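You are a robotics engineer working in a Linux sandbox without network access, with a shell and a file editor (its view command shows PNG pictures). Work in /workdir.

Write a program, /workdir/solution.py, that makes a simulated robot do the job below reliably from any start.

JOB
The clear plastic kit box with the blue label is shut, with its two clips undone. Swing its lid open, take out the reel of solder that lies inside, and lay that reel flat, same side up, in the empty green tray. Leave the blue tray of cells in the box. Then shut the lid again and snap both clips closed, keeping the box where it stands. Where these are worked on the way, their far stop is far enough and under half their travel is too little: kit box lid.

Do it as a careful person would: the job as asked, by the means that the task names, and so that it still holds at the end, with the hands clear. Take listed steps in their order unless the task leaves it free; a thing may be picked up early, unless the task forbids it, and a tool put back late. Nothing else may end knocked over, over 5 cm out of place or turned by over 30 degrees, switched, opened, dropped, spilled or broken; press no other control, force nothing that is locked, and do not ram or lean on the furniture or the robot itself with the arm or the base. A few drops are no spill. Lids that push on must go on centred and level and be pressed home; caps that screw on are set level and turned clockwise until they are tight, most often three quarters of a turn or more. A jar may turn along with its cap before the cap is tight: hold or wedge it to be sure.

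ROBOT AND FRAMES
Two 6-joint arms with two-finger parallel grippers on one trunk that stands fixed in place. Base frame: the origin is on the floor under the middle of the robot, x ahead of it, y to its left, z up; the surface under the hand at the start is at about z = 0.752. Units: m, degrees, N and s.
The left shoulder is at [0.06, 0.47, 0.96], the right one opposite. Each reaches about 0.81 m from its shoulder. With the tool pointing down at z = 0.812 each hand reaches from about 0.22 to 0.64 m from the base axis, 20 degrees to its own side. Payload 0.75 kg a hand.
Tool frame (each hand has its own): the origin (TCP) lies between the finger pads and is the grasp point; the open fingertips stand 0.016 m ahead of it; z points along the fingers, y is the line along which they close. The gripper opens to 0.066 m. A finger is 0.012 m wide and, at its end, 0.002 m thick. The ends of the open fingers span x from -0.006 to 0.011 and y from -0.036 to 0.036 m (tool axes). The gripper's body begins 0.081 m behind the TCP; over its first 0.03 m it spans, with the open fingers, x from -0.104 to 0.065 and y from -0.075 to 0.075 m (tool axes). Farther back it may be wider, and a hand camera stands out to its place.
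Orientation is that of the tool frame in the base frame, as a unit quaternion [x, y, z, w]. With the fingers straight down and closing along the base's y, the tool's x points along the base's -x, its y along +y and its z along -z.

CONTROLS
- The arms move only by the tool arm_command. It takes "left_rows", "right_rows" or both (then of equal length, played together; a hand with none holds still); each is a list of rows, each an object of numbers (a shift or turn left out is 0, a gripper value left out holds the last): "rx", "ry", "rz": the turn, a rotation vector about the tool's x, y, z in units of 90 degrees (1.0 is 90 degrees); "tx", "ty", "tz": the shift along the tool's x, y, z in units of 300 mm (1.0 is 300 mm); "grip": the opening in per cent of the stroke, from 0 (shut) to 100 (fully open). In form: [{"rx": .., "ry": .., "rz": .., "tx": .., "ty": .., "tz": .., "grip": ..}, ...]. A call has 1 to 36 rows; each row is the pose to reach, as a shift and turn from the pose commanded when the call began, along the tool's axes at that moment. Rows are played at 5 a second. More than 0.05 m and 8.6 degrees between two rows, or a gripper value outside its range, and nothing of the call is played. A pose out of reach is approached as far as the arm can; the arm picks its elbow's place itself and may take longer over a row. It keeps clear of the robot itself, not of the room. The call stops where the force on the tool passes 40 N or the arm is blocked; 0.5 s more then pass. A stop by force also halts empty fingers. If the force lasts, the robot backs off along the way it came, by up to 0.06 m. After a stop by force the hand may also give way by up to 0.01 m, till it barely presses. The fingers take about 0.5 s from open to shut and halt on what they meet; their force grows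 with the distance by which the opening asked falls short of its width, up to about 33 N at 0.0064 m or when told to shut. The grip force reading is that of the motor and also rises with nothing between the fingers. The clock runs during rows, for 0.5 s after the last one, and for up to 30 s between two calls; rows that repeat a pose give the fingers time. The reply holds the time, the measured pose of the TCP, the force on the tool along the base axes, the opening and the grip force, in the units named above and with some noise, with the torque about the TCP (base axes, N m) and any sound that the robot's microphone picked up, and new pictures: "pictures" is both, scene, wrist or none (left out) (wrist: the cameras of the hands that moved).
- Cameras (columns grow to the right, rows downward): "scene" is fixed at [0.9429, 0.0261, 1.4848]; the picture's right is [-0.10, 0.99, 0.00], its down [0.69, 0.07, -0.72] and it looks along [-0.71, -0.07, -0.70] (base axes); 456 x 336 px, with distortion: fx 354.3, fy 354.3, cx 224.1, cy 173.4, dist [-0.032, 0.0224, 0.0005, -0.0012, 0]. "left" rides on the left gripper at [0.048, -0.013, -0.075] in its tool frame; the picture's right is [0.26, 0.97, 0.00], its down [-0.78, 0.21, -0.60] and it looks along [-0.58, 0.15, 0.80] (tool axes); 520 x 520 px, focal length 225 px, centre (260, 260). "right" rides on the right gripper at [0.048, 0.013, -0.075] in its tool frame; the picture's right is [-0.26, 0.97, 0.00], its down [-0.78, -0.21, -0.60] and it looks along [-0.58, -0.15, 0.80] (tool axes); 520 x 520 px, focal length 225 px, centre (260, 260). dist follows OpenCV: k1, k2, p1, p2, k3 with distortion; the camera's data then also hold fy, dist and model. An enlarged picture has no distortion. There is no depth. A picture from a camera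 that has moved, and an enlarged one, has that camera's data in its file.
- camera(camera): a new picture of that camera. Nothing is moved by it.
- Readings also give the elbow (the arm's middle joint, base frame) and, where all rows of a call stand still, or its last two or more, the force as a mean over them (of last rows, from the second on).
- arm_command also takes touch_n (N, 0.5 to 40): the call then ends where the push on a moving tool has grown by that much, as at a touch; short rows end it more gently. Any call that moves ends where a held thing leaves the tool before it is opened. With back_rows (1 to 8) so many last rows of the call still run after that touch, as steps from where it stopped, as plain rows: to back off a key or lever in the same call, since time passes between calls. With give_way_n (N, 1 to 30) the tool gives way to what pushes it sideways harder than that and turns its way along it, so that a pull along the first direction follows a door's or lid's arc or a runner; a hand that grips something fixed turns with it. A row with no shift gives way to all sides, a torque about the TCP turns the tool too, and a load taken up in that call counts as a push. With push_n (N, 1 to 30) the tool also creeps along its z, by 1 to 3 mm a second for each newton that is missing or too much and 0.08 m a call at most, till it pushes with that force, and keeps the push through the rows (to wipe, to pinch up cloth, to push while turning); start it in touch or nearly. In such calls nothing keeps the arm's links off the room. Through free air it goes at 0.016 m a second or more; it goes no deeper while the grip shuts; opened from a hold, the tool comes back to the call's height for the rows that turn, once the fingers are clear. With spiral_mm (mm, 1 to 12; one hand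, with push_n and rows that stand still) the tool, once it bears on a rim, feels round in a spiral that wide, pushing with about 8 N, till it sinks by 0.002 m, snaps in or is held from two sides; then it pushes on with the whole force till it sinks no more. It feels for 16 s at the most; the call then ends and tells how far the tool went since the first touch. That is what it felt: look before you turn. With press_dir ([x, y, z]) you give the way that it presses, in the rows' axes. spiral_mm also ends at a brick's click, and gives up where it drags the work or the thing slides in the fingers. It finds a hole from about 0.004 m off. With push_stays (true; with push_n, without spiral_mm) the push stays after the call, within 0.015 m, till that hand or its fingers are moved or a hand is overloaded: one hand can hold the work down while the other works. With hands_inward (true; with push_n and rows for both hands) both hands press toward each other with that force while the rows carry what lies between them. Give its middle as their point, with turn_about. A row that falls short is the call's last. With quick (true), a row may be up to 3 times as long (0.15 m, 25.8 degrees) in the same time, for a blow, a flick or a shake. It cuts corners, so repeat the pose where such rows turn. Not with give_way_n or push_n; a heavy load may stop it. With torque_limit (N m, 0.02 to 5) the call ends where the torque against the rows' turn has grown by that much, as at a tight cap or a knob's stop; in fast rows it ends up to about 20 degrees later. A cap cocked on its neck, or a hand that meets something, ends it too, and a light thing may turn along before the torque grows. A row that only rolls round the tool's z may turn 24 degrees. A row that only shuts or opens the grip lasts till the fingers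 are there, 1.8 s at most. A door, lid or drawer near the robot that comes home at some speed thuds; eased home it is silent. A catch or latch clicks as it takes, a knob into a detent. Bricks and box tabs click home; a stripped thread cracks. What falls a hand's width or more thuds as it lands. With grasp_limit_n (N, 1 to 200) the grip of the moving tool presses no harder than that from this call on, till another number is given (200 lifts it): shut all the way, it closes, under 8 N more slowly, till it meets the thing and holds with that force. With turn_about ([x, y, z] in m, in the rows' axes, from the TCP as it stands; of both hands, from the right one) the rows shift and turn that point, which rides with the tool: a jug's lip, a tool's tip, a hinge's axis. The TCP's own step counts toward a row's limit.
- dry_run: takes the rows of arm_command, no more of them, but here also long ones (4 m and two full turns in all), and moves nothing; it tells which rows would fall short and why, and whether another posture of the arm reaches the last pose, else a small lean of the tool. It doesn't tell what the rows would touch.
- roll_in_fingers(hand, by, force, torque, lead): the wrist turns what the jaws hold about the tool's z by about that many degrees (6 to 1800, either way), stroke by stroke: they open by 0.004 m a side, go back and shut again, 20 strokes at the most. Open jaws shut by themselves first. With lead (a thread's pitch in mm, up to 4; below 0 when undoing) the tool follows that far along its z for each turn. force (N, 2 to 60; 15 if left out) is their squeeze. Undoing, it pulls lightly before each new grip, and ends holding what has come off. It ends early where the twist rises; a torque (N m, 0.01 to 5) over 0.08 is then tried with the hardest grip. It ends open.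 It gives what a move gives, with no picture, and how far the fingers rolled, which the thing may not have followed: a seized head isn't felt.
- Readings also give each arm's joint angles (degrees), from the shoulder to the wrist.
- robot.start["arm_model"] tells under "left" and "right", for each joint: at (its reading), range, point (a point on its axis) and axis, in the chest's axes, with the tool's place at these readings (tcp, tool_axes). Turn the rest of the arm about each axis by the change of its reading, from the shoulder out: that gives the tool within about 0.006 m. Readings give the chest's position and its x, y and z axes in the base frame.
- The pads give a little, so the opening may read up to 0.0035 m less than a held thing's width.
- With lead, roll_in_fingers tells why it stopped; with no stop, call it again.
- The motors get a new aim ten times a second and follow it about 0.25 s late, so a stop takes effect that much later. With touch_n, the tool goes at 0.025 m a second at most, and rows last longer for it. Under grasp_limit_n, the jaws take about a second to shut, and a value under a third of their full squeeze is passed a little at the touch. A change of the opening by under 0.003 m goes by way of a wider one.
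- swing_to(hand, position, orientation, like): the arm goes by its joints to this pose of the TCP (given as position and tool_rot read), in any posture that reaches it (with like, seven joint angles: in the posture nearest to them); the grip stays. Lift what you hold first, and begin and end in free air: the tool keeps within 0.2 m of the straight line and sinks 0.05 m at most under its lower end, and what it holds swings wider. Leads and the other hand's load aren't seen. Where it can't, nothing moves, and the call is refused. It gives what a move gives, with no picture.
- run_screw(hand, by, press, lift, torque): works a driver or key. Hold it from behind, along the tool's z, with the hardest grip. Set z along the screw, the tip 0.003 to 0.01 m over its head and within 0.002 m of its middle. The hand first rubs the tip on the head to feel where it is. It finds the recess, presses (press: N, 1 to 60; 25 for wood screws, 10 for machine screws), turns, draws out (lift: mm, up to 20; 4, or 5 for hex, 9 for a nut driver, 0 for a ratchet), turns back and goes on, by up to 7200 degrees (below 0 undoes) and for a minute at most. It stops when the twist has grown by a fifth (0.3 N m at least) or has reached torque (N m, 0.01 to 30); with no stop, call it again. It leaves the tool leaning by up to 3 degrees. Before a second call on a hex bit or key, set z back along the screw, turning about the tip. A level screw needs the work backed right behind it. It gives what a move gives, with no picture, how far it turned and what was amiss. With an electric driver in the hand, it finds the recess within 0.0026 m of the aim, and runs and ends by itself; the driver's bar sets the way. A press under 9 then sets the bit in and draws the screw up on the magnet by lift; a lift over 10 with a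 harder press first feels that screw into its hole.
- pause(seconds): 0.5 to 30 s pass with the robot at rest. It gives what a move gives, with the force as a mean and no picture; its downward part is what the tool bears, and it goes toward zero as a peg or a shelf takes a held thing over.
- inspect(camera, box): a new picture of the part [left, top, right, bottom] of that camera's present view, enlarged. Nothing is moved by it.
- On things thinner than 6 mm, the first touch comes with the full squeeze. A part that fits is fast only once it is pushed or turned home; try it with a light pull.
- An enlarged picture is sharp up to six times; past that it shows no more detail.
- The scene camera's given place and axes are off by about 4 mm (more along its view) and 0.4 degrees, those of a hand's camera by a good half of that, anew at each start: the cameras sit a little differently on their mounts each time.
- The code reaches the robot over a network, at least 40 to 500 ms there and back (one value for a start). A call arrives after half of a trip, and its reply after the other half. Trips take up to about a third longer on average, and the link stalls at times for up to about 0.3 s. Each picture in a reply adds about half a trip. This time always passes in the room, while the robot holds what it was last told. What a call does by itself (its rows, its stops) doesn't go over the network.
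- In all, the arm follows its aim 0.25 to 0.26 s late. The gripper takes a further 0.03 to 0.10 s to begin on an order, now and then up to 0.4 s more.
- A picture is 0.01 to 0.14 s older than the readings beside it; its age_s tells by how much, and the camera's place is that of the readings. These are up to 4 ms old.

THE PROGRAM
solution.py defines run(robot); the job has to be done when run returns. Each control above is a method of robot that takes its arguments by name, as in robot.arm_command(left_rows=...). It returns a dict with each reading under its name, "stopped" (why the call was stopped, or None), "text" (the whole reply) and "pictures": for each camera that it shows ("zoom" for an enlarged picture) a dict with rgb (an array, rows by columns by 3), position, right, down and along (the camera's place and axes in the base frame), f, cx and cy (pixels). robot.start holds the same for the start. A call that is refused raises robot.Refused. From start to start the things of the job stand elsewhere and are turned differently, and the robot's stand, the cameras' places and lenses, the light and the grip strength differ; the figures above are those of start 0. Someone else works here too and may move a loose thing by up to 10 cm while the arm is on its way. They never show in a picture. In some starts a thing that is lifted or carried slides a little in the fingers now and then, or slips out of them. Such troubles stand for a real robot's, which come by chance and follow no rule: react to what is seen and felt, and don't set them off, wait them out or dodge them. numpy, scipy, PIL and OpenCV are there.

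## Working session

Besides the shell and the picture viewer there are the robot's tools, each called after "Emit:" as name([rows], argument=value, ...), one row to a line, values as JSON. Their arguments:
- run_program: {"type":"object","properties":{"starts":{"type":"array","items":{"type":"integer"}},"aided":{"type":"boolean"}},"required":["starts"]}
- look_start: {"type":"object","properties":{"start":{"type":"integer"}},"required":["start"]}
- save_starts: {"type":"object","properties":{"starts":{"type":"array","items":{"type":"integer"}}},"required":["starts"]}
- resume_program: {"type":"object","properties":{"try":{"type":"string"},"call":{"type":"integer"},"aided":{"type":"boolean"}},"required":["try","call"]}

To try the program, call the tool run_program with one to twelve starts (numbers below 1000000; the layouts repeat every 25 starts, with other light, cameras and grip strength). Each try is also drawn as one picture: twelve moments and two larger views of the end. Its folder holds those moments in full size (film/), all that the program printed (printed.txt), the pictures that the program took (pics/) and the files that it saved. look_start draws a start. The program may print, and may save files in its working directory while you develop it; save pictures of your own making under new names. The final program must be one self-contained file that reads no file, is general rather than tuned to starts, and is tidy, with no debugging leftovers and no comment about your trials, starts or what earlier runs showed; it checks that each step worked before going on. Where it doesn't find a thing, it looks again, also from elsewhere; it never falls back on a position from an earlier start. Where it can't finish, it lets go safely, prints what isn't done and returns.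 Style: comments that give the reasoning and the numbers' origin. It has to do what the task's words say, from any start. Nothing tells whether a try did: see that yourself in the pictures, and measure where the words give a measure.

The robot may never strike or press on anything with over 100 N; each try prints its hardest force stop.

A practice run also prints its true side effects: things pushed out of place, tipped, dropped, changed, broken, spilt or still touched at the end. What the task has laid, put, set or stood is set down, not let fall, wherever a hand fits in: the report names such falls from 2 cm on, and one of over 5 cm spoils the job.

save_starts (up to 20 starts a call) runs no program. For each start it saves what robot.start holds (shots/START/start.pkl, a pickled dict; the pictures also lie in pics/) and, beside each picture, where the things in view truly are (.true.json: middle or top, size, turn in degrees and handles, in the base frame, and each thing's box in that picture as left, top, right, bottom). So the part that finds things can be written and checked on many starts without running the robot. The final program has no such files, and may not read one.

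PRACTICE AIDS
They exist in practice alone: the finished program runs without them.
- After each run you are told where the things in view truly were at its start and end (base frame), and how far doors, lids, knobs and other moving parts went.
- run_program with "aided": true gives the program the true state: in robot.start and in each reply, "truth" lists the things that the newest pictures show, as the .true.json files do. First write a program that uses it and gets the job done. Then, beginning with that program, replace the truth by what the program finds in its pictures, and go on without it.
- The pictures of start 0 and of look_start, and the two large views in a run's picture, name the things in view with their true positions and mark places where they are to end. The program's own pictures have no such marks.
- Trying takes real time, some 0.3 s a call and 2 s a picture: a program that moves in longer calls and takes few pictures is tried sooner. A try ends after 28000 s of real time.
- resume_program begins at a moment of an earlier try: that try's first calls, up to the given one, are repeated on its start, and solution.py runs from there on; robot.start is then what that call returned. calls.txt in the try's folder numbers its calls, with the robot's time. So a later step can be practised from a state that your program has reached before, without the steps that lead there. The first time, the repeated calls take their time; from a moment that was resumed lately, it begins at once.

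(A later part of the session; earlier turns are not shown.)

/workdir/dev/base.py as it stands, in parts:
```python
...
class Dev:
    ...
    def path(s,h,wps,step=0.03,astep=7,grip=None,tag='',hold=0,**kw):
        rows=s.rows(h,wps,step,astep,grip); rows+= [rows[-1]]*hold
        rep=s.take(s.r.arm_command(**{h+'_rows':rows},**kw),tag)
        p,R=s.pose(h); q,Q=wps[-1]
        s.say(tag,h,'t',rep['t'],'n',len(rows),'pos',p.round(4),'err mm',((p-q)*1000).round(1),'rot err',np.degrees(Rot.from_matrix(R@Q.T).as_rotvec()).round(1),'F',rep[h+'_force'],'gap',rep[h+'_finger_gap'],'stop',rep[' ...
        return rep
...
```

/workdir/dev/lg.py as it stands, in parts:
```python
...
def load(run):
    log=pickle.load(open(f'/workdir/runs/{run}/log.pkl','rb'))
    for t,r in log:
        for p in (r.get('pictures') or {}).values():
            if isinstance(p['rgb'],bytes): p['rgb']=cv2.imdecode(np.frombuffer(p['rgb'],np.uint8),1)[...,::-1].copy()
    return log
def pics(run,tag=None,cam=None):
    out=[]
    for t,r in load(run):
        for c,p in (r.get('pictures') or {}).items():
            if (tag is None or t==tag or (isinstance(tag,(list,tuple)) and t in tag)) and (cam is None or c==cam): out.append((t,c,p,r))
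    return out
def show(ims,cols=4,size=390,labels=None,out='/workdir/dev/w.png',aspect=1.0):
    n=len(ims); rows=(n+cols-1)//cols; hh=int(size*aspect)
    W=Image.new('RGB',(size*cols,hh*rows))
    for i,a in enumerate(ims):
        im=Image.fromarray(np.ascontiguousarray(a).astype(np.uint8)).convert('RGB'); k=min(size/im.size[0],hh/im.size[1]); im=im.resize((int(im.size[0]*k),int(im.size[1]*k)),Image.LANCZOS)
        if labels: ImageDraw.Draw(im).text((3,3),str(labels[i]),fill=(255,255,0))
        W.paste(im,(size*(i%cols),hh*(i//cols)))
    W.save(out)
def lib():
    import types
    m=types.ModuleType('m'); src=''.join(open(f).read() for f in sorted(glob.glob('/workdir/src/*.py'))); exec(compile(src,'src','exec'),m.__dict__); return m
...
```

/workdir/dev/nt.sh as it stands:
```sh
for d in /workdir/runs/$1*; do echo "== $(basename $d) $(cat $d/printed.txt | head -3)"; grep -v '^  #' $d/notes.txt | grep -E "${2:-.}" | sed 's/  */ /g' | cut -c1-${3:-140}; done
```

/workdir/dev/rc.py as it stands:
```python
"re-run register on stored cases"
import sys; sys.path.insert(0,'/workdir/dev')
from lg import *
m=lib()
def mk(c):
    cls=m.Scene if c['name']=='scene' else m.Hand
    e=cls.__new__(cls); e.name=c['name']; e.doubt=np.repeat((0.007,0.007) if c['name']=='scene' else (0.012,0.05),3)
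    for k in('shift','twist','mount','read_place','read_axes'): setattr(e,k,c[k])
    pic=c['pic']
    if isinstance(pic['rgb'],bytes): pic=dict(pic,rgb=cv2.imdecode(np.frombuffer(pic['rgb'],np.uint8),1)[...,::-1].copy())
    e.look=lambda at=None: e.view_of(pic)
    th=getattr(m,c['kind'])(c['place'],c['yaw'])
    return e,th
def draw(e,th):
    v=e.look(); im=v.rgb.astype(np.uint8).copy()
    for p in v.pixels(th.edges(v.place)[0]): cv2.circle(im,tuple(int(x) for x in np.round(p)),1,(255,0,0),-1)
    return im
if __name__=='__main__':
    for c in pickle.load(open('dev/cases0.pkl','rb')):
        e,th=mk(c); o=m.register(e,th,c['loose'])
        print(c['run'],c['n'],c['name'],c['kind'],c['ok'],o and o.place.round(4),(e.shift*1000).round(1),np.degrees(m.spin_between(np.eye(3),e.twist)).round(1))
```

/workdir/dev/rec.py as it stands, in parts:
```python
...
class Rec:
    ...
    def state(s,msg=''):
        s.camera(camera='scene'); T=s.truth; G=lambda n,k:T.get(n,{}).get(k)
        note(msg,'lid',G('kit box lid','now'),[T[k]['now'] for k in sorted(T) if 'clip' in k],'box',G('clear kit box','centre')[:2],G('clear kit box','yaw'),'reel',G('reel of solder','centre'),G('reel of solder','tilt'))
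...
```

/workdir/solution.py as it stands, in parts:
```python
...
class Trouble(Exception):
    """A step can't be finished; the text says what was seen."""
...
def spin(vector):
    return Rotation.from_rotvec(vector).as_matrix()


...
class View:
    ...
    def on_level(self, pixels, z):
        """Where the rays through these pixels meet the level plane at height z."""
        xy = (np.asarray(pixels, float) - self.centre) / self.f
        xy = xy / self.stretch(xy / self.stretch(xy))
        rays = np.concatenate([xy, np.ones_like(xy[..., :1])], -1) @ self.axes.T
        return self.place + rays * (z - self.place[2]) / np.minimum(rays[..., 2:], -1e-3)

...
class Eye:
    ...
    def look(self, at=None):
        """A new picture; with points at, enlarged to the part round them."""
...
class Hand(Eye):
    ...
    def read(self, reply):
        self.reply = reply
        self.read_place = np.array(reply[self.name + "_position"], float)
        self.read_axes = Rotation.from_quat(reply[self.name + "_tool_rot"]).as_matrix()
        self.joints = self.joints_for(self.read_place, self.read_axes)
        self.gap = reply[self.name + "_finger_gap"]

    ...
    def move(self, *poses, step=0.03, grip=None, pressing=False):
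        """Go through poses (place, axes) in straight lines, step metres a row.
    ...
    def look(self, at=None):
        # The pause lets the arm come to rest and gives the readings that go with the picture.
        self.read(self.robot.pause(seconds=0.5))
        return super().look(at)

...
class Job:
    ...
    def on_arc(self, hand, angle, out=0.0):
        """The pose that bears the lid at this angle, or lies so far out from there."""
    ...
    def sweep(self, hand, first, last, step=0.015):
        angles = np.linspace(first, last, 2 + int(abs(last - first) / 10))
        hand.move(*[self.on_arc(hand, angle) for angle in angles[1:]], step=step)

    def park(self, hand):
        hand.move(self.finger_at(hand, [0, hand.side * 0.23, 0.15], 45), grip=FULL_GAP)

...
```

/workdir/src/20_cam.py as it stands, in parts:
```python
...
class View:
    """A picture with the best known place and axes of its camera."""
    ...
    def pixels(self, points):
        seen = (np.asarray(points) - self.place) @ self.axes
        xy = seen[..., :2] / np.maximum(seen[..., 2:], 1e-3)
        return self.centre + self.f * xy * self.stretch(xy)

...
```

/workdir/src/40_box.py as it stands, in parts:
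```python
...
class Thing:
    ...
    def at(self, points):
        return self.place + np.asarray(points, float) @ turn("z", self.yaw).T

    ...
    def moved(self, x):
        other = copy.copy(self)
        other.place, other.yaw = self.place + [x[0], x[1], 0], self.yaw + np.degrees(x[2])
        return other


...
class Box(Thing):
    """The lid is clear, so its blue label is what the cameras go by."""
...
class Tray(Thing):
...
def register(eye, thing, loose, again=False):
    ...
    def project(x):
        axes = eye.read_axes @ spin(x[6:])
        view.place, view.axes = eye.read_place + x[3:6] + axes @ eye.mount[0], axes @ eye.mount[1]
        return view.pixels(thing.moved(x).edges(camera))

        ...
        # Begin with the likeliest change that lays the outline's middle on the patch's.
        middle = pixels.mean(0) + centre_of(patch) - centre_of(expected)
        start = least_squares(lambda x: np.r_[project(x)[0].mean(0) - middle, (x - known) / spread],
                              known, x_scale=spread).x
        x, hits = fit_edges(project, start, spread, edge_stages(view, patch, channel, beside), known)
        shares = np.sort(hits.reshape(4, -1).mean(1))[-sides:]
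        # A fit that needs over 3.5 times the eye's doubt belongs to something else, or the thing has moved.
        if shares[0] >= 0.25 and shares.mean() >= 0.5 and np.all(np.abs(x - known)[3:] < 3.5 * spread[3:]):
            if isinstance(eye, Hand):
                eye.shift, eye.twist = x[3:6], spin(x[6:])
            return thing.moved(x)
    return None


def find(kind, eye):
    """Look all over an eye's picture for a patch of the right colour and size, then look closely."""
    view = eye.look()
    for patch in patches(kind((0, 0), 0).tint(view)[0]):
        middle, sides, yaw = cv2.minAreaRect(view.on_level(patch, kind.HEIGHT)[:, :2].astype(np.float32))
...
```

Emit:
run_program(starts=[3,8,17,18], aided=true)

```text
start 3: the program ran to its end; ended at 182 s after 113 calls; force stops 0; side effects: none; picture: runs/014_start3/film.png
truly, at the start (base frame, m): kit box lid middle [0.374, -0.042, 0.791], turned to -0.0 degrees (shut 0.0, open 186.0); reel of solder middle [0.41, -0.05, 0.766], turned -90.0 degrees; parts tray top [0.609, -0.042, 0.754], turned -154.0 degrees; right kit box clip middle [0.421, -0.133, 0.787], turned to 80.0 degrees (shut 0.0, open 80.0); left kit box clip middle [0.327, -0.133, 0.786], turned to 80.0 degrees (shut 0.0, open 80.0); fresh alkaline cell middle [0.325, -0.008, 0.761], turned 0.0 degrees; fresh alkaline cell middle [0.325, -0.025, 0.761], turned 0.0 degrees; fresh alkaline cell middle [0.325, -0.042, 0.761], turned 0.0 degrees; fresh alkaline cell middle [0.325, -0.059, 0.761], turned 0.0 degrees; tray of fresh cells middle [0.325, -0.05, 0.76], turned 0.0 degrees; yellow wire reel middle [0.38, 0.1, 0.763], turned -90.0 degrees; clear kit box middle [0.375, -0.042, 0.769], turned 0.0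 degrees; fresh alkaline cell middle [0.325, -0.076, 0.761], turned 0.0 degrees; fresh alkaline cell middle [0.325, -0.093, 0.761], turned 0.0 degrees; sealed controller board pack middle [0.536, -0.31, 0.76], turned 0.0 degrees; ultrasonic sensor middle [0.546, -0.359, 0.759], turned -103.0 degrees
truly, at the end (base frame, m): kit box lid middle [0.375, -0.044, 0.791], turned to -0.0 degrees (shut 0.0, open 186.0); reel of solder middle [0.611, -0.044, 0.767], turned -126.0 degrees; parts tray top [0.609, -0.042, 0.754], turned -154.0 degrees; right kit box clip middle [0.423, -0.128, 0.781], turned to -0.0 degrees (shut 0.0, open 80.0); left kit box clip middle [0.329, -0.129, 0.779], turned to 0.0 degrees (shut 0.0, open 80.0); yellow wire reel middle [0.38, 0.1, 0.763], turned -90.0 degrees; fresh alkaline cell middle [0.326, -0.096, 0.761], turned 1.0 degrees; sealed controller board pack middle [0.536, -0.31, 0.76], turned 0.0 degrees; fresh alkaline cell middle [0.325, -0.079, 0.761], turned 1.0 degrees; sealed character display pack middle [0.479, -0.415, 0.761], turned 0.0 degrees; fresh alkaline cell middle [0.325, -0.011, 0.761], turned 1.0 degrees; fresh alkaline cell middle [0.325, -0.062, 0.761], turned 1.0 degrees; ultrasonic sensor middle [0.546, -0.359, 0.759], turned -103.0 degrees; fresh alkaline cell middle [0.325, -0.028, 0.761], turned 1.0 degrees; clear kit box middle [0.375, -0.044, 0.769], turned 1.0 degrees; tray of fresh cells middle [0.325, -0.053, 0.76], turned 1.0 degrees
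truly, parts that move: kit box lid turns from 0 (shut) to 186 (open) degrees: -0 at the start, -0 to 181.5 on the way, -0 at the end; right kit box clip turns from 0 (shut) to 80 (open) degrees: 80 at the start, -0 to 80 on the way, -0 at the end; left kit box clip turns from 0 (shut) to 80 (open) degrees: 80 at the start, 0 to 80 on the way, 0 at the end; ctrl key slides from 0 (shut) to 4 (open) mm: -0 at the start, -0 to -0 on the way, -0 at the end; fn key slides from 0 (shut) to 4 (open) mm: -0 at the start, -0 to -0 on the way, -0 at the end; alt key slides from 0 (shut) to 4 (open) mm: -0 at the start, -0 to -0 on the way, -0 at the end; shift key slides from 0 (shut) to 4 (open) mm: -0 at the start, -0 to -0 on the way, -0 at the end; z key slides from 0 (shut) to 4 (open) mm: -0 at the start, -0 to -0 on the way, -0 at the end

start 8: the program ran to its end; ended at 158 s after 108 calls; force stops 0; side effects: none; picture: runs/014_start8/film.png
truly, at the start (base frame, m): kit box lid middle [0.324, -0.092, 0.791], turned to -0.0 degrees (shut 0.0, open 186.0); reel of solder middle [0.36, -0.1, 0.766], turned -90.0 degrees; parts tray top [0.555, -0.023, 0.754], turned -138.0 degrees; left kit box clip middle [0.277, -0.183, 0.786], turned to 80.0 degrees (shut 0.0, open 80.0); yellow wire reel middle [0.33, 0.05, 0.763], turned -90.0 degrees; fresh alkaline cell middle [0.275, -0.058, 0.761], turned 0.0 degrees; fresh alkaline cell middle [0.275, -0.075, 0.761], turned 0.0 degrees; fresh alkaline cell middle [0.275, -0.092, 0.761], turned 0.0 degrees; clear kit box middle [0.325, -0.092, 0.769], turned 0.0 degrees; fresh alkaline cell middle [0.275, -0.109, 0.761], turned 0.0 degrees; tray of fresh cells middle [0.275, -0.1, 0.76],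 turned 0.0 degrees; fresh alkaline cell middle [0.275, -0.126, 0.761], turned 0.0 degrees; fresh alkaline cell middle [0.275, -0.143, 0.761], turned 0.0 degrees; parts tray middle [0.555, -0.023, 0.764], turned -138.0 degrees; sealed controller board pack middle [0.486, -0.359, 0.76], turned 0.0 degrees
truly, at the end (base frame, m): kit box lid middle [0.326, -0.093, 0.791], turned to -0.0 degrees (shut 0.0, open 186.0); reel of solder middle [0.558, -0.023, 0.767], turned -146.0 degrees; parts tray top [0.555, -0.023, 0.754], turned -138.0 degrees; right kit box clip middle [0.374, -0.176, 0.781], turned to 0.1 degrees (shut 0.0, open 80.0); left kit box clip middle [0.28, -0.178, 0.779], turned to 0.0 degrees (shut 0.0, open 80.0); yellow wire reel middle [0.33, 0.05, 0.763], turned -90.0 degrees; sealed controller board pack middle [0.486, -0.359, 0.76], turned 0.0 degrees; fresh alkaline cell middle [0.277, -0.145, 0.761], turned 1.0 degrees; fresh alkaline cell middle [0.277, -0.128, 0.761], turned 1.0 degrees; sealed character display pack middle [0.429, -0.465, 0.761], turned 0.0 degrees; fresh alkaline cell middle [0.275, -0.06, 0.761], turned 1.0 degrees; fresh alkaline cell middle [0.276, -0.111, 0.761], turned 1.0 degrees; ultrasonic sensor middle [0.496, -0.409, 0.759], turned -103.0 degrees; clear kit box middle [0.326, -0.093, 0.769], turned 1.0 degrees; fresh alkaline cell middle [0.276, -0.077, 0.761], turned 1.0 degrees; tray of fresh cells middle [0.276, -0.102, 0.76], turned 1.0 degrees
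truly, parts that move: kit box lid turns from 0 (shut) to 186 (open) degrees: -0 at the start, -0 to 181.5 on the way, -0 at the end; left kit box clip turns from 0 (shut) to 80 (open) degrees: 80 at the start, 0 to 80 on the way, 0 at the end; right kit box clip turns from 0 (shut) to 80 (open) degrees: 80 at the start, 0.1 to 80 on the way, 0.1 at the end; ctrl key slides from 0 (shut) to 4 (open) mm: -0 at the start, -0 to -0 on the way, -0 at the end; fn key slides from 0 (shut) to 4 (open) mm: -0 at the start, -0 to -0 on the way, -0 at the end; shift key slides from 0 (shut) to 4 (open) mm: -0 at the start, -0 to -0 on the way, -0 at the end; alt key slides from 0 (shut) to 4 (open) mm: -0 at the start, -0 to -0 on the way, -0 at the end; caps key slides from 0 (shut) to 4 (open) mm: -0 at the start, -0 to -0 on the way, -0 at the end

start 17: the program ran to its end; ended at 165 s after 113 calls; force stops 0; side effects: none; picture: runs/014_start17/film.png
truly, at the start (base frame, m): kit box lid middle [0.324, 0.108, 0.791], turned to -0.0 degrees (shut 0.0, open 186.0); reel of solder middle [0.36, 0.1, 0.766], turned -90.0 degrees; parts tray top [0.616, 0.161, 0.754], turned -26.0 degrees; left kit box clip middle [0.278, 0.017, 0.786], turned to 80.0 degrees (shut 0.0, open 80.0); fresh alkaline cell middle [0.275, 0.057, 0.761], turned 0.0 degrees; yellow wire reel middle [0.33, 0.25, 0.763], turned -90.0 degrees; fresh alkaline cell middle [0.275, 0.074, 0.761], turned 0.0 degrees; fresh alkaline cell middle [0.275, 0.091, 0.761], turned 0.0 degrees; tray of fresh cells middle [0.275, 0.1, 0.76], turned 0.0 degrees; fresh alkaline cell middle [0.275, 0.142, 0.761], turned 0.0 degrees; fresh alkaline cell middle [0.275, 0.108, 0.761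], turned 0.0 degrees; clear kit box middle [0.325, 0.109, 0.769], turned 0.0 degrees; fresh alkaline cell middle [0.275, 0.125, 0.761], turned 0.0 degrees; sealed controller board pack middle [0.486, -0.159, 0.76], turned 0.0 degrees; sealed character display pack middle [0.429, -0.264, 0.761], turned 0.0 degrees; ultrasonic sensor middle [0.496, -0.209, 0.759], turned -103.0 degrees
truly, at the end (base frame, m): kit box lid middle [0.326, 0.103, 0.791], turned to -0.0 degrees (shut 0.0, open 186.0); reel of solder middle [0.61, 0.159, 0.767], turned -129.0 degrees; parts tray top [0.614, 0.158, 0.754], turned -27.0 degrees; right kit box clip middle [0.365, 0.015, 0.781], turned to 0.0 degrees (shut 0.0, open 80.0); left kit box clip middle [0.272, 0.024, 0.779], turned to 0.0 degrees (shut 0.0, open 80.0); yellow wire reel middle [0.33, 0.25, 0.763], turned -90.0 degrees; sealed controller board pack middle [0.486, -0.159, 0.76], turned 0.0 degrees; fresh alkaline cell middle [0.274, 0.05, 0.761], turned -4.0 degrees; fresh alkaline cell middle [0.275, 0.068, 0.761], turned -4.0 degrees; sealed character display pack middle [0.429, -0.264, 0.761], turned 0.0 degrees; fresh alkaline cell middle [0.28, 0.136, 0.761], turned -5.0 degrees; fresh alkaline cell middle [0.276, 0.085, 0.761], turned -5.0 degrees; ultrasonic sensor middle [0.496, -0.209, 0.759], turned -103.0 degrees; fresh alkaline cell middle [0.279, 0.119, 0.761], turned -5.0 degrees; clear kit box middle [0.327, 0.103, 0.769], turned -5.0 degrees; sealed diode pack middle [0.503, -0.249, 0.758], turned 0.0 degrees
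truly, parts that move: kit box lid turns from 0 (shut) to 186 (open) degrees: -0 at the start, -0 to 181.5 on the way, -0 at the end; left kit box clip turns from 0 (shut) to 80 (open) degrees: 80 at the start, 0 to 80 on the way, 0 at the end; right kit box clip turns from 0 (shut) to 80 (open) degrees: 80 at the start, -0 to 80 on the way, 0 at the end; ctrl key slides from 0 (shut) to 4 (open) mm: -0 at the start, -0 to -0 on the way, -0 at the end; shift key slides from 0 (shut) to 4 (open) mm: -0 at the start, -0 to -0 on the way, -0 at the end; fn key slides from 0 (shut) to 4 (open) mm: -0 at the start, -0 to -0 on the way, -0 at the end; caps key slides from 0 (shut) to 4 (open) mm: -0 at the start, -0 to -0 on the way, -0 at the end; tab key slides from 0 (shut) to 4 (open) mm: -0 at the start, -0 to -0 on the way, -0 at the end

start 18: the program ran to its end; ended at 109 s after 83 calls; force stops 0; side effects: none; picture: runs/014_start18/film.png
truly, at the start (base frame, m): kit box lid middle [0.324, 0.008, 0.791], turned to -0.0 degrees (shut 0.0, open 186.0); reel of solder middle [0.36, 0.0, 0.766], turned -90.0 degrees; parts tray top [0.601, 0.013, 0.754], turned -73.0 degrees; right kit box clip middle [0.372, -0.083, 0.787], turned to 80.0 degrees (shut 0.0, open 80.0); left kit box clip middle [0.278, -0.083, 0.786], turned to 80.0 degrees (shut 0.0, open 80.0); yellow wire reel middle [0.33, 0.15, 0.763], turned -90.0 degrees; fresh alkaline cell middle [0.275, 0.042, 0.761], turned 0.0 degrees; fresh alkaline cell middle [0.275, 0.025, 0.761], turned 0.0 degrees; clear kit box middle [0.325, 0.009, 0.769], turned 0.0 degrees; fresh alkaline cell middle [0.275, 0.008, 0.761], turned 0.0 degrees; fresh alkaline cell middle [0.275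, -0.009, 0.761], turned 0.0 degrees; tray of fresh cells middle [0.275, 0.0, 0.76], turned 0.0 degrees; fresh alkaline cell middle [0.275, -0.026, 0.761], turned 0.0 degrees; fresh alkaline cell middle [0.275, -0.043, 0.761], turned 0.0 degrees; sealed controller board pack middle [0.486, -0.259, 0.76], turned 0.0 degrees; sealed character display pack middle [0.429, -0.364, 0.761], turned 0.0 degrees
truly, at the end (base frame, m): kit box lid middle [0.325, 0.165, 0.778], turned to 181.3 degrees (shut 0.0, open 186.0); reel of solder middle [0.361, -0.008, 0.766], turned -90.0 degrees; parts tray top [0.601, 0.013, 0.754], turned -73.0 degrees; right kit box clip middle [0.371, 0.257, 0.78], turned to 80.0 degrees (shut 0.0, open 80.0); yellow wire reel middle [0.33, 0.15, 0.763], turned -90.0 degrees; fresh alkaline cell middle [0.276, -0.05, 0.761], turned 0.0 degrees; sealed controller board pack middle [0.486, -0.259, 0.76], turned 0.0 degrees; fresh alkaline cell middle [0.276, -0.034, 0.761], turned 0.0 degrees; sealed character display pack middle [0.429, -0.364, 0.761], turned 0.0 degrees; fresh alkaline cell middle [0.276, -0.017, 0.761], turned 0.0 degrees; ultrasonic sensor middle [0.496, -0.309, 0.759], turned -103.0 degrees; fresh alkaline cell middle [0.276, 0.034, 0.761], turned 0.0 degrees; clear kit box middle [0.326, 0.0, 0.769], turned 0.0 degrees; tray of fresh cells middle [0.276, -0.009, 0.76], turned 0.0 degrees; fresh alkaline cell middle [0.276, 0.0, 0.761], turned 0.0 degrees; sealed diode pack middle [0.503, -0.349, 0.758], turned 0.0 degrees
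truly, parts that move: kit box lid turns from 0 (shut) to 186 (open) degrees: -0 at the start, -0 to 181.3 on the way, 181.3 at the end; right kit box clip turns from 0 (shut) to 80 (open) degrees: 80 at the start, 80 to 80 on the way, 80 at the end; left kit box clip turns from 0 (shut) to 80 (open) degrees: 80 at the start, 80 to 80 on the way, 80 at the end
Stopped: no camera finds the box. Not done: open the lid, lay the reel in the tray, shut the lid, snap the clips.
```

```bash
cd /workdir; sh dev/nt.sh 014_start18 | head -24;  sh dev/nt.sh 014_start17; sh dev/nt.sh 014_start3 '^!|T lid|None|False'; sh dev/nt.sh 014_start8 '^!|T lid|None|False'; grep -E "swing_open" runs/014_start18/notes.txt | cut -c1-170
```

```text
== 014_start18 Stopped: no camera finds the box. Not done: open the lid, lay the reel in the tray, shut the lid, snap the clips.
> 2 register scene -> Box [0.3263 0.0179] -0.1
> 9 register l[[-2.8 2.1 -7.4] [-1.1 2.7 1.3]] -> Box [0.3263 0.0179] -0.1
> 12 register r[[19.3 11.3 7.2] [-2.7 -1.5 0.8]] -> Box [0.3263 0.0179] -0.1
> 16 register r[[20.4 12. 7.6] [-2.5 -2. 0.8]] -> Box [0.3263 0.0179] -0.1
> 28 whiter scene -> [ True True False]
> 30 whiter scene -> [ True True False]
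> 32 whiter left -> [False False False]
> 34 whiter scene -> [ True True False]
> 36 whiter left -> None
> 38 whiter scene -> [ True True False]
> 40 whiter left -> None
> 42 whiter scene -> [ True True False]
> 44 whiter left -> None
> 51 register l[[-2.8 2.1 -7.4] [-1.1 2.7 1.3]] -> None
> 57 register r[[20.4 12. 7.6] [-2.5 -2. 0.8]] -> None
== 014_start17 
> 2 register scene -> Box [0.3308 0.1118] 0.1
> 9 register l[[ 9. 13.9 -2. ] [-0.3 -2.9 -2. ]] -> Box [0.3308 0.1118] 0.1
> 12 register r[[ 0.7 9. -3.2] [0.2 2.2 0.4]] -> Box [0.3308 0.1118] 0.1
> 16 register r[[-1.2 9.2 -1.2] [-0.1 2.5 0.6]] -> Box [0.3308 0.1118] 0.1
> 28 whiter scene -> [ True True True]
> 28 open_lid -> None
 T lid 181.5 [80.0, 80.0] box [0.325, 0.109] 0.0 reel [0.36, 0.1, 0.766] 1
> 31 register scene -> Tray [0.6254 0.1586] -26.4
> 34 register l[[ 9.9 14.1 8.8] [ 0.6 -2.6 -2.4]] -> Tray [0.6313 0.1693] -26.2
> 37 find_reel left -> Reel [0.3951 0.1201 0.788 ] tilt 5.4
> 40 find_reel left -> Reel [0.3892 0.1177 0.7824] tilt 4.4
> 43 find_reel left -> Reel [0.3857 0.1158 0.7814] tilt 4.5
> 46 pick left -> True
 T lid 181.5 [80.0, 80.0] box [0.325, 0.109] 0.0 reel [0.357, 0.099, 0.811] 0
> 50 register l[[ 9.9 14.1 9.3] [ 0.6 -2.1 -2.4]] -> Tray [0.6299 0.1681] -26.5
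> 54 lay left -> True
 T lid 181.5 [80.0, 80.0] box [0.325, 0.109] 0.0 reel [0.61, 0.159, 0.767] 0
> 58 register l[[ 9.9 14.1 9.2] [ 0.3 -2.4 -2.2]] -> Tray [0.6292 0.1667] -26.7
> 60 find_reel left -> Reel [0.6259 0.1665 0.7777] tilt 0.2
> 60 lies_in_tray left -> True
! 69 shut_lid/move thud 
> 73 register r[[25. 5.4 -3.5] [-0.2 10.5 -3.5]] -> Box [0.3308 0.1118] 0.1
> 73 shut_lid -> None
 T lid -0.0 [80.0, 80.0] box [0.321, 0.108] -9.0 reel [0.61, 0.159, 0.767] 0
> 77 register l[[-1.9 12.4 3.3] [ 0.3 -8.9 -9.2]] -> Box [0.3308 0.1118] 0.1
> 82 register r[[25. 5.4 -3.5] [-0.2 10.5 -3.5]] -> None
> 85 register r[[18.6 9.7 -2.3] [-0.9 3.7 -5.4]] -> Box [0.3308 0.1118] 0.1
! 90 snap_clips/snap/move click 
> 92 snap -> None
 T lid -0.0 [0.1, 79.9] box [0.325, 0.103] -6.0 reel [0.61, 0.159, 0.767] 0
> 98 register r[[13.2 11.9 -3.2] [ 0.3 2.5 -5.7]] -> Box [0.3308 0.1118] 0.1
! 101 snap_clips/snap/move click 
> 103 snap -> None
 T lid -0.0 [0.0, 0.0] box [0.326, 0.102] -6.0 reel [0.61, 0.159, 0.767] 0
> 108 register r[[11.1 8.1 -1.9] [-0. -0.9 -4.6]] -> Box [0.3308 0.1118] 0.1
> 110 whiter right -> [False False]
== 014_start3 
> 28 whiter scene -> [False True False]
> 30 whiter scene -> [ True True False]
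> 32 open_lid -> None
 T lid 181.5 [80.0, 80.0] box [0.375, -0.042] 0.0 reel [0.41, -0.05, 0.766] 1
 T lid 181.5 [80.0, 80.0] box [0.375, -0.042] 0.0 reel [0.409, -0.052, 0.807] 1
 T lid 181.5 [80.0, 80.0] box [0.375, -0.042] 0.0 reel [0.611, -0.044, 0.767] 0
> 78 shut_lid -> None
 T lid -0.0 [80.0, 80.0] box [0.374, -0.043] 0.0 reel [0.611, -0.044, 0.767] 0
! 89 snap_clips/snap/move click 
> 91 snap -> None
 T lid -0.0 [0.1, 79.9] box [0.374, -0.044] 1.0 reel [0.611, -0.044, 0.767] 0
! 101 snap_clips/snap/move click 
> 103 snap -> None
 T lid -0.0 [0.0, -0.0] box [0.375, -0.044] 1.0 reel [0.611, -0.044, 0.767] 0
> 110 whiter right -> [False False]
== 014_start8 
> 2 register scene -> None
> 29 open_lid -> None
 T lid 181.5 [80.0, 80.0] box [0.325, -0.092] 0.0 reel [0.36, -0.1, 0.766] 1
 T lid 181.5 [80.0, 80.0] box [0.325, -0.092] 0.0 reel [0.361, -0.102, 0.81] 0
 T lid 181.5 [80.0, 80.0] box [0.325, -0.092] 0.0 reel [0.558, -0.023, 0.767] 0
> 75 shut_lid -> None
 T lid -0.0 [80.0, 80.0] box [0.325, -0.092] 0.0 reel [0.558, -0.023, 0.767] 0
! 86 snap_clips/snap/move click 
> 88 snap -> None
 T lid -0.0 [0.1, 79.9] box [0.326, -0.095] 1.0 reel [0.558, -0.023, 0.767] 0
! 96 snap_clips/snap/move click 
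> 98 snap -> None
 T lid -0.0 [0.0, 0.1] box [0.326, -0.095] 0.0 reel [0.558, -0.023, 0.767] 0
> 105 whiter right -> [False False]
  #18 open_lid/swing_open/move r t 22.8 n 10 [0.2627, -0.0813, 0.8222] F [6.7, 8.6, -13.1] gap 0.066 q [132 124  56 -75] [5.0, 80.0]
  #19 open_lid/swing_open/sweep/move r t 27.9 n 22 [0.2646, 0.1085, 0.9754] F [-6.8, -15.4, 3.3] gap 0.066 q [ 99 131  41 -54] [102.8, 80.0]
  #20 open_lid/swing_open/move r t 30.9 n 11 [0.2627, 0.134, 0.9829] F [-7.3, -16.8, 2.3] gap 0.066 q [ 93 129  38 -50] [112.1, 80.0]
  #21 open_lid/swing_open/move r t 33.0 n 7 [0.2624, 0.0049, 1.005] F [8.0, 13.6, -4.7] gap 0.066 q [120 125  50 -54] [112.1, 80.0]
  #22 open_lid/swing_open/park/move r t 35.7 n 9 [0.3127, -0.2091, 0.9693] F [-0.9, 1.2, -10.3] gap 0.066 q [126  52  54  -6] [112.1, 80.0]
  #23 open_lid/swing_open/sweep/move l t 39.4 n 15 [0.3369, 0.2489, 0.8369] F [-8.5, 3.2, 6.5] gap 0.0663 q [137  95  68 -75] [172.5, 80.0]
  #24 open_lid/swing_open/sweep/move l t 41.7 n 8 [0.3352, 0.2471, 0.8028] F [-8.2, 2.9, 7.7] gap 0.0663 q [136  97  64 -79] [181.3, 80.0]
  #25 open_lid/swing_open/move l t 43.9 n 7 [0.331, 0.2891, 0.8075] F [6.9, -2.0, -12.3] gap 0.0663 q [138  88  66 -78] [181.3, 80.0]
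  #26 open_lid/swing_open/move l t 45.8 n 5 [0.3384, 0.3097, 0.906] F [-2.8, -1.6, -9.5] gap 0.0663 q [137  69  63 -47] [181.3, 80.0]
  #27 open_lid/swing_open/park/move l t 47.5 n 5 [0.3341, 0.2355, 0.9853] F [1.7, 1.4, -7.7] gap 0.0663 q [127  54  55 -10] [181.3, 80.0]
```

```bash
cd /workdir; cat > dev/tr.py <<'E'
"truth changes per call"
import sys; sys.path.insert(0,'/workdir/dev')
from lg import *
run=sys.argv[1]; prev={}
log=pickle.load(open(f'/workdir/runs/{run}/log.pkl','rb'))
for t,r in log:
    out=[]
    for x in r.get('truth') or []:
        if x['name'] in('clear kit box','parts tray','yellow wire reel') or (x['name']=='reel of solder' and len(sys.argv)>2):
            k=x['name']+('top' if 'top' in x else ''); v=(*(x.get('centre') or x.get('top')),x.get('yaw'))
            if k in prev and (np.abs(np.array(v[:3])-prev[k][:3]).max()>0.0015 or abs(v[3]-prev[k][3])>1.5): out.append((x['name'][:11],v)); prev[k]=v
            prev.setdefault(k,v)
    if out: print(r['_call'][0],t[-40:],out)
E
python dev/tr.py 014_start18; python dev/tr.py 014_start17;  grep -E "shut_lid/" runs/014_start17/notes.txt | cut -c1-170; grep -E "shut_lid/" runs/014_start8/notes.txt | cut -c1-170|tail -5; python - <<'E'
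import sys; sys.path.insert(0,'/workdir/dev')
from lg import *
m=lib(); ims=[]
for run in('014_start18','014_start3','014_start17','014_start8'):
    log={r['_call'][0]:r for t,r in load(run)[1:]}
    for c in [c for c in pickle.load(open(f'runs/{run}/cases.pkl','rb')) if c['f']=='whiter' and c['name']=='scene'][:1]+[c for c in pickle.load(open(f'runs/{run}/cases.pkl','rb')) if c['f']=='whiter' and c['name']!='scene'][-1:]:
        axes=c['read_axes']@c['twist']; v=m.View(log[c['n']]['pictures']['zoom'],c['read_place']+c['shift']+axes@c['mount'][0],axes@c['mount'][1])
        b=m.Box(*c['args'][0][1:]); im=v.rgb.astype(np.uint8).copy()
        for pts,col in zip(c['args'][2:],((255,0,0),(0,255,0))):
            for p in v.pixels(b.at(np.array(pts).reshape(-1,3))): cv2.circle(im,tuple(int(x) for x in p),2,col,-1)
        ims.append(im)
show(ims,cols=4,size=390)
E
```

```text
23 open_lid/swing_open/sweep/move [('clear kit b', (0.326, 0.0, 0.769, 0.0))]
53 move_reel/lay/release/set_gap [('parts tray', (0.614, 0.158, 0.754, -27.0)), ('parts tray', (0.614, 0.158, 0.764, -27.0))]
66 shut_lid/sweep/move [('clear kit b', (0.321, 0.108, 0.769, -9.0))]
79 snap_clips/snap/move [('clear kit b', (0.324, 0.104, 0.769, -6.0))]
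95 snap_clips/snap/move [('clear kit b', (0.326, 0.102, 0.77, -6.0))]
  #63 shut_lid/move l t 89.8 n 9 [0.3211, 0.3698, 0.7964] F [-9.6, -0.5, 7.1] gap 0.0662 q [133  65  70 -78] [181.5, 80.0, 80.0]
  #64 shut_lid/move l t 91.7 n 6 [0.3276, 0.3293, 0.8026] F [8.2, 2.1, -10.2] gap 0.0662 q [134  73  69 -78] [181.5, 80.0, 80.0]
  #65 shut_lid/move r t 94.1 n 9 [0.2873, 0.1158, 0.9728] F [-7.0, -12.9, 4.4] gap 0.0658 q [ 96 136  41 -59] [181.5, 80.0, 80.0]
  #66 shut_lid/sweep/move l t 99.7 n 25 [0.3286, 0.151, 0.9609] F [-10.4, 9.8, 3.5] gap 0.0661 q [131 105  74 -60] [68.1, 80.0, 80.0]
  #67 shut_lid/move l t 101.4 n 5 [0.3242, 0.2475, 0.9863] F [12.2, -3.2, -6.3] gap 0.0662 q [136  89  85 -57] [67.9, 80.0, 80.0]
  #68 shut_lid/sweep/move r t 105.0 n 15 [0.2888, 0.0189, 0.8402] F [-6.9, -11.1, 6.3] gap 0.0658 q [114 135  49 -70] [5.9, 80.0, 80.0]
  #69 shut_lid/move r t 108.9 n 16 [0.2905, 0.0164, 0.8088] F [-6.0, -10.0, 6.3] gap 0.0658 q [113 133  42 -69] [-0.0, 80.0, 80.0]
! 69 shut_lid/move thud 
  #70 shut_lid/move r t 110.3 n 4 [0.2877, -0.007, 0.8104] F [6.9, 9.6, -11.7] gap 0.0658 q [118 134  46 -72] [-0.0, 80.0, 80.0]
  #71 shut_lid/sight/move r t 111.8 n 4 [0.2909, -0.0217, 0.8798] F [8.0, 9.3, -9.1] gap 0.0658 q [121 123  40 -60] [-0.0, 80.0, 80.0]
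  #69 shut_lid/move l t 100.8 n 5 [0.318, 0.0636, 0.9761] F [8.6, -9.1, -6.5] gap 0.0659 q [124 116  60 -55] [68.4, 80.0, 80.0]
  #70 shut_lid/sweep/move r t 104.5 n 15 [0.2767, -0.1829, 0.8341] F [-6.5, -4.3, 7.2] gap 0.0654 q [144 114  66 -80] [8.0, 80.0, 80.0]
  #71 shut_lid/move r t 108.5 n 16 [0.2762, -0.1821, 0.8031] F [-5.9, -4.6, 8.2] gap 0.0654 q [143 115  60 -82] [-0.0, 80.0, 80.0]
  #72 shut_lid/move r t 109.9 n 4 [0.2753, -0.2075, 0.8063] F [6.7, 3.1, -13.3] gap 0.0654 q [145 110  61 -83] [-0.0, 80.0, 80.0]
  #73 shut_lid/sight/move r t 111.3 n 4 [0.2768, -0.2237, 0.8732] F [8.7, 2.8, -10.0] gap 0.0654 q [148  98  58 -65] [-0.0, 80.0, 80.0]
```

View /workdir/dev/w.png

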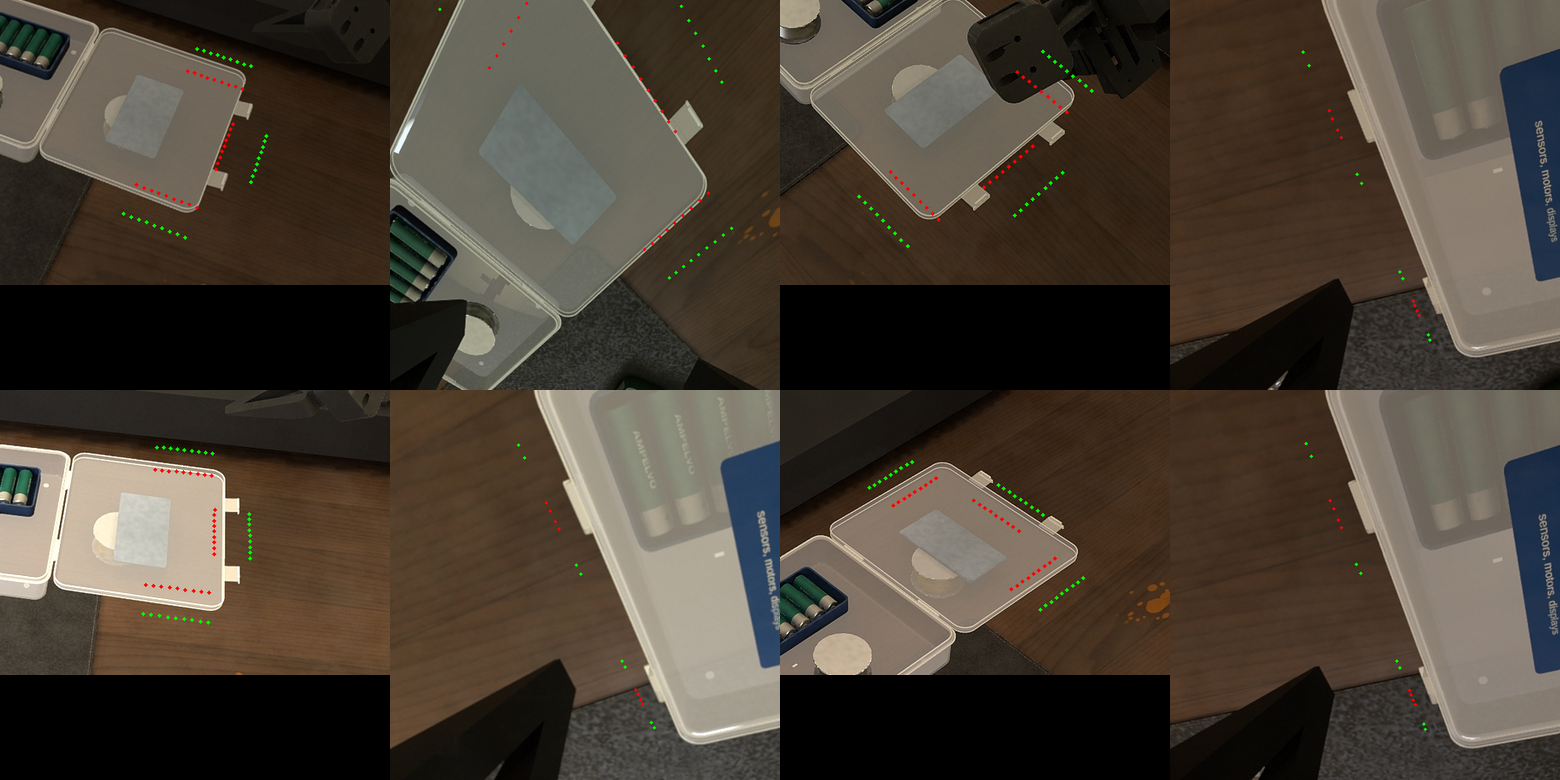

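```bash
cd /workdir; python - <<'E'
def sub(f,a,b):
    s=open(f).read(); assert s.count(a)==1,(f,a,s.count(a)); open(f,'w').write(s.replace(a,b))
B='src/40_box.py'
sub(B,"""            if isinstance(eye, Hand):
                eye.shift, eye.twist = x[3:6], spin(x[6:])
            return thing.moved(x)
""","""            if isinstance(eye, Hand):
                eye.shift, eye.twist = x[3:6], spin(x[6:])
            else:
                # So small a thing tells little of a far camera's pose: keep only its place in the picture.
                project(x)
                pixel = view.pixels(thing.moved(x).place)
                project(known)
                x[:2] = (view.on_level(pixel, thing.HEIGHT) - thing.place)[:2]
            return thing.moved(x)
""")
E
python dev/rc.py | grep "scene.*True"
cat > dev/x1.py <<'E'

def _sw(self):
    left, right = self.left, self.right
    right.move(self.on_arc(right, -4), self.on_arc(right, 4), step=0.006)
    self.sweep(right, 4, 102)
    right.move(self.on_arc(right, 106, out=0.004), self.on_arc(right, 108, out=0.014), step=0.003)
    right.move(self.on_arc(right, 100, out=0.03), self.on_arc(right, 70, out=0.04))
    self.park(right)
    for a in range(116,178,9):
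        self.sweep(left,a,min(a+9,178)); left.look(); self.robot.state(a+9)
    raise Trouble('x')
Job.swing_open=_sw
E
cat src/*.py dev/rec.py dev/x1.py > solution.py
```

```text
013_start3 2 scene Box True [ 0.3644 -0.0568  0.7925] [0. 0. 0.] [0. 0. 0.]
013_start8 3 scene Box True [ 0.321  -0.1032  0.7925] [0. 0. 0.] [0. 0. 0.]
013_start8 37 scene Tray True [ 0.5515 -0.0326  0.7745] [0. 0. 0.] [0. 0. 0.]
013_start8 48 scene Tray True [ 0.5515 -0.0326  0.7745] [0. 0. 0.] [0. 0. 0.]
013_start8 59 scene Tray True [ 0.5515 -0.0326  0.7745] [0. 0. 0.] [0. 0. 0.]
013_start8 70 scene Tray True [ 0.5515 -0.0326  0.7745] [0. 0. 0.] [0. 0. 0.]
013_start8 81 scene Tray True [ 0.5515 -0.0326  0.7745] [0. 0. 0.] [0. 0. 0.]
013_start8 92 scene Tray True [ 0.5515 -0.0326  0.7745] [0. 0. 0.] [0. 0. 0.]
013_start17 2 scene Box True [0.3357 0.1101 0.7925] [0. 0. 0.] [0. 0. 0.]
013_start17 33 scene Tray True [0.6236 0.162  0.7745] [0. 0. 0.] [0. 0. 0.]
013_start17 49 scene Tray True [0.6236 0.162  0.7745] [0. 0. 0.] [0. 0. 0.]
```

Emit:
run_program(starts=[18], aided=true)

```text
start 18: the program ran to its end; ended at 62 s after 52 calls; force stops 0; side effects: none; picture: runs/015_start18/film.png
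truly, at the start (base frame, m): kit box lid middle [0.324, 0.008, 0.791], turned to -0.0 degrees (shut 0.0, open 186.0); reel of solder middle [0.36, 0.0, 0.766], turned -90.0 degrees; parts tray top [0.601, 0.013, 0.754], turned -73.0 degrees; right kit box clip middle [0.372, -0.083, 0.787], turned to 80.0 degrees (shut 0.0, open 80.0); left kit box clip middle [0.278, -0.083, 0.786], turned to 80.0 degrees (shut 0.0, open 80.0); yellow wire reel middle [0.33, 0.15, 0.763], turned -90.0 degrees; fresh alkaline cell middle [0.275, 0.042, 0.761], turned 0.0 degrees; fresh alkaline cell middle [0.275, 0.025, 0.761], turned 0.0 degrees; clear kit box middle [0.325, 0.009, 0.769], turned 0.0 degrees; fresh alkaline cell middle [0.275, 0.008, 0.761], turned 0.0 degrees; fresh alkaline cell middle [0.275, -0.009, 0.761], turned 0.0 degrees; tray of fresh cells middle [0.275, 0.0, 0.76], turned 0.0 degrees; fresh alkaline cell middle [0.275, -0.026, 0.761], turned 0.0 degrees; fresh alkaline cell middle [0.275, -0.043, 0.761], turned 0.0 degrees; sealed controller board pack middle [0.486, -0.259, 0.76], turned 0.0 degrees; sealed character display pack middle [0.429, -0.364, 0.761], turned 0.0 degrees
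truly, at the end (base frame, m): kit box lid middle [0.323, 0.174, 0.777], turned to 181.5 degrees (shut 0.0, open 186.0); reel of solder middle [0.359, 0.0, 0.766], turned -90.0 degrees; parts tray top [0.601, 0.013, 0.754], turned -73.0 degrees; right kit box clip middle [0.37, 0.266, 0.78], turned to 80.0 degrees (shut 0.0, open 80.0); left kit box clip middle [0.276, 0.265, 0.779], turned to 80.0 degrees (shut 0.0, open 80.0); yellow wire reel middle [0.33, 0.15, 0.763], turned -90.0 degrees; fresh alkaline cell middle [0.275, -0.043, 0.761], turned 0.0 degrees; sealed controller board pack middle [0.486, -0.259, 0.76], turned 0.0 degrees; fresh alkaline cell middle [0.274, -0.026, 0.761], turned 0.0 degrees; sealed character display pack middle [0.429, -0.364, 0.761], turned 0.0 degrees; fresh alkaline cell middle [0.274, 0.042, 0.761], turned 0.0 degrees; fresh alkaline cell middle [0.274, -0.009, 0.761], turned 0.0 degrees; ultrasonic sensor middle [0.496, -0.309, 0.759], turned -103.0 degrees; clear kit box middle [0.324, 0.008, 0.769], turned 0.0 degrees; fresh alkaline cell middle [0.274, 0.025, 0.761], turned 0.0 degrees; tray of fresh cells middle [0.274, 0.0, 0.76], turned 0.0 degrees
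truly, parts that move: kit box lid turns from 0 (shut) to 186 (open) degrees: -0 at the start, -0 to 181.5 on the way, 181.5 at the end; right kit box clip turns from 0 (shut) to 80 (open) degrees: 80 at the start, 80 to 80 on the way, 80 at the end; left kit box clip turns from 0 (shut) to 80 (open) degrees: 80 at the start, 80 to 80 on the way, 80 at the end
Stopped: x. Not done: open the lid, lay the reel in the tray, shut the lid, snap the clips.
```

```bash
cd /workdir; sh dev/nt.sh 015_start18; python - <<'E'
import sys; sys.path.insert(0,'/workdir/dev')
from lg import *
P=pics('015_start18',None,'left')[2:]
ims=[p[2]['rgb'] for p in P]
ims+=[np.array(Image.open(f).convert('RGB')) for f in sorted(glob.glob('/workdir/runs/014_start18/film/*'))[3:6]]
print(sorted(glob.glob('/workdir/runs/014_start18/film/*'))[3:6])
show(ims[:10],cols=5,size=310)
E
```

```text
== 015_start18 Stopped: x. Not done: open the lid, lay the reel in the tray, shut the lid, snap the clips.
> 2 register scene -> Box [0.3188 0.0086] -0.2
> 9 register l[[-10.3 -6.5 -7.2] [-1.1 2.6 1.4]] -> Box [0.3188 0.0086] -0.2
> 12 register r[[11.9 2.4 7.2] [-2.7 -1.6 0.9]] -> Box [0.3188 0.0086] -0.2
> 16 register r[[13. 2.8 8. ] [-2.4 -1.9 0.8]] -> Box [0.3188 0.0086] -0.2
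125 lid 121.5 [80.0, 80.0] box [0.324, 0.008] 0.0 reel [0.359, 0.0, 0.766] 1
134 lid 130.6 [80.0, 80.0] box [0.324, 0.008] 0.0 reel [0.359, 0.0, 0.766] 1
143 lid 139.6 [80.0, 80.0] box [0.324, 0.008] 0.0 reel [0.359, 0.0, 0.766] 1
152 lid 147.1 [80.0, 80.0] box [0.324, 0.008] 0.0 reel [0.359, 0.0, 0.766] 1
161 lid 156.3 [80.0, 80.0] box [0.324, 0.008] 0.0 reel [0.359, 0.0, 0.766] 1
170 lid 165.4 [80.0, 80.0] box [0.324, 0.008] 0.0 reel [0.359, 0.0, 0.766] 1
179 lid 172.9 [80.0, 80.0] box [0.324, 0.008] 0.0 reel [0.359, 0.0, 0.766] 1
['/workdir/runs/014_start18/film/03_36s.png', '/workdir/runs/014_start18/film/04_48s.png', '/workdir/runs/014_start18/film/05_60s.png']
```

View /workdir/dev/w.png

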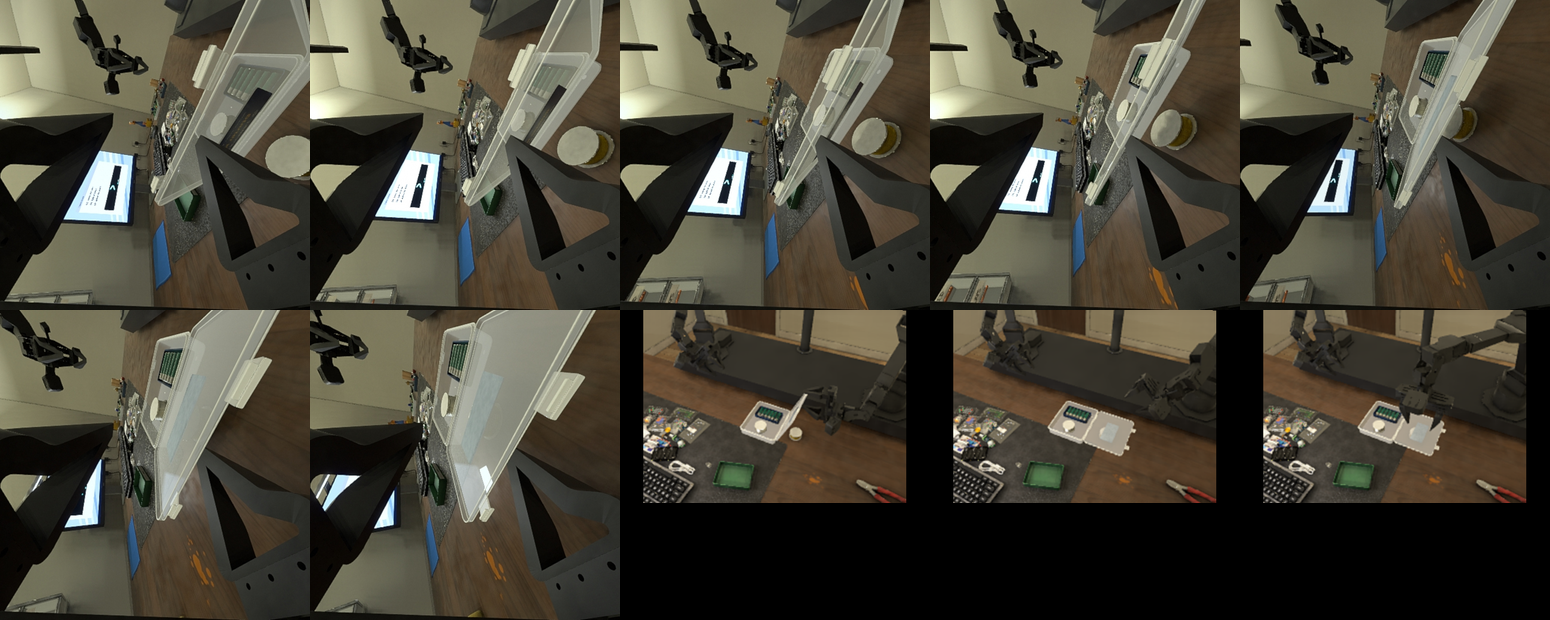

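```bash
cd /workdir; cat > dev/x1.py <<'E'

def _sw(self):
    left, right = self.left, self.right
    right.move(self.on_arc(right, -4), self.on_arc(right, 4), step=0.006)
    self.sweep(right, 4, 102)
    right.move(self.on_arc(right, 106, out=0.004), self.on_arc(right, 108, out=0.014), step=0.003)
    right.move(self.on_arc(right, 100, out=0.03), self.on_arc(right, 70, out=0.04))
    self.park(right)
    for st,a in((0.015,178),(0.015,178),(0.015,150),(0.015,165),(0.022,178),(0.022,150),(0.008,178),(0.008,178)):
        self.sweep(left,116,a,step=st); self.robot.state((st,a)); self.sweep(left,a,116,step=st); self.robot.state('  up')
    self.sweep(left,116,189)
    raise Trouble('x')
Job.swing_open=_sw
E
cat src/*.py dev/rec.py dev/x1.py > solution.py
```

```text
(no output)
```

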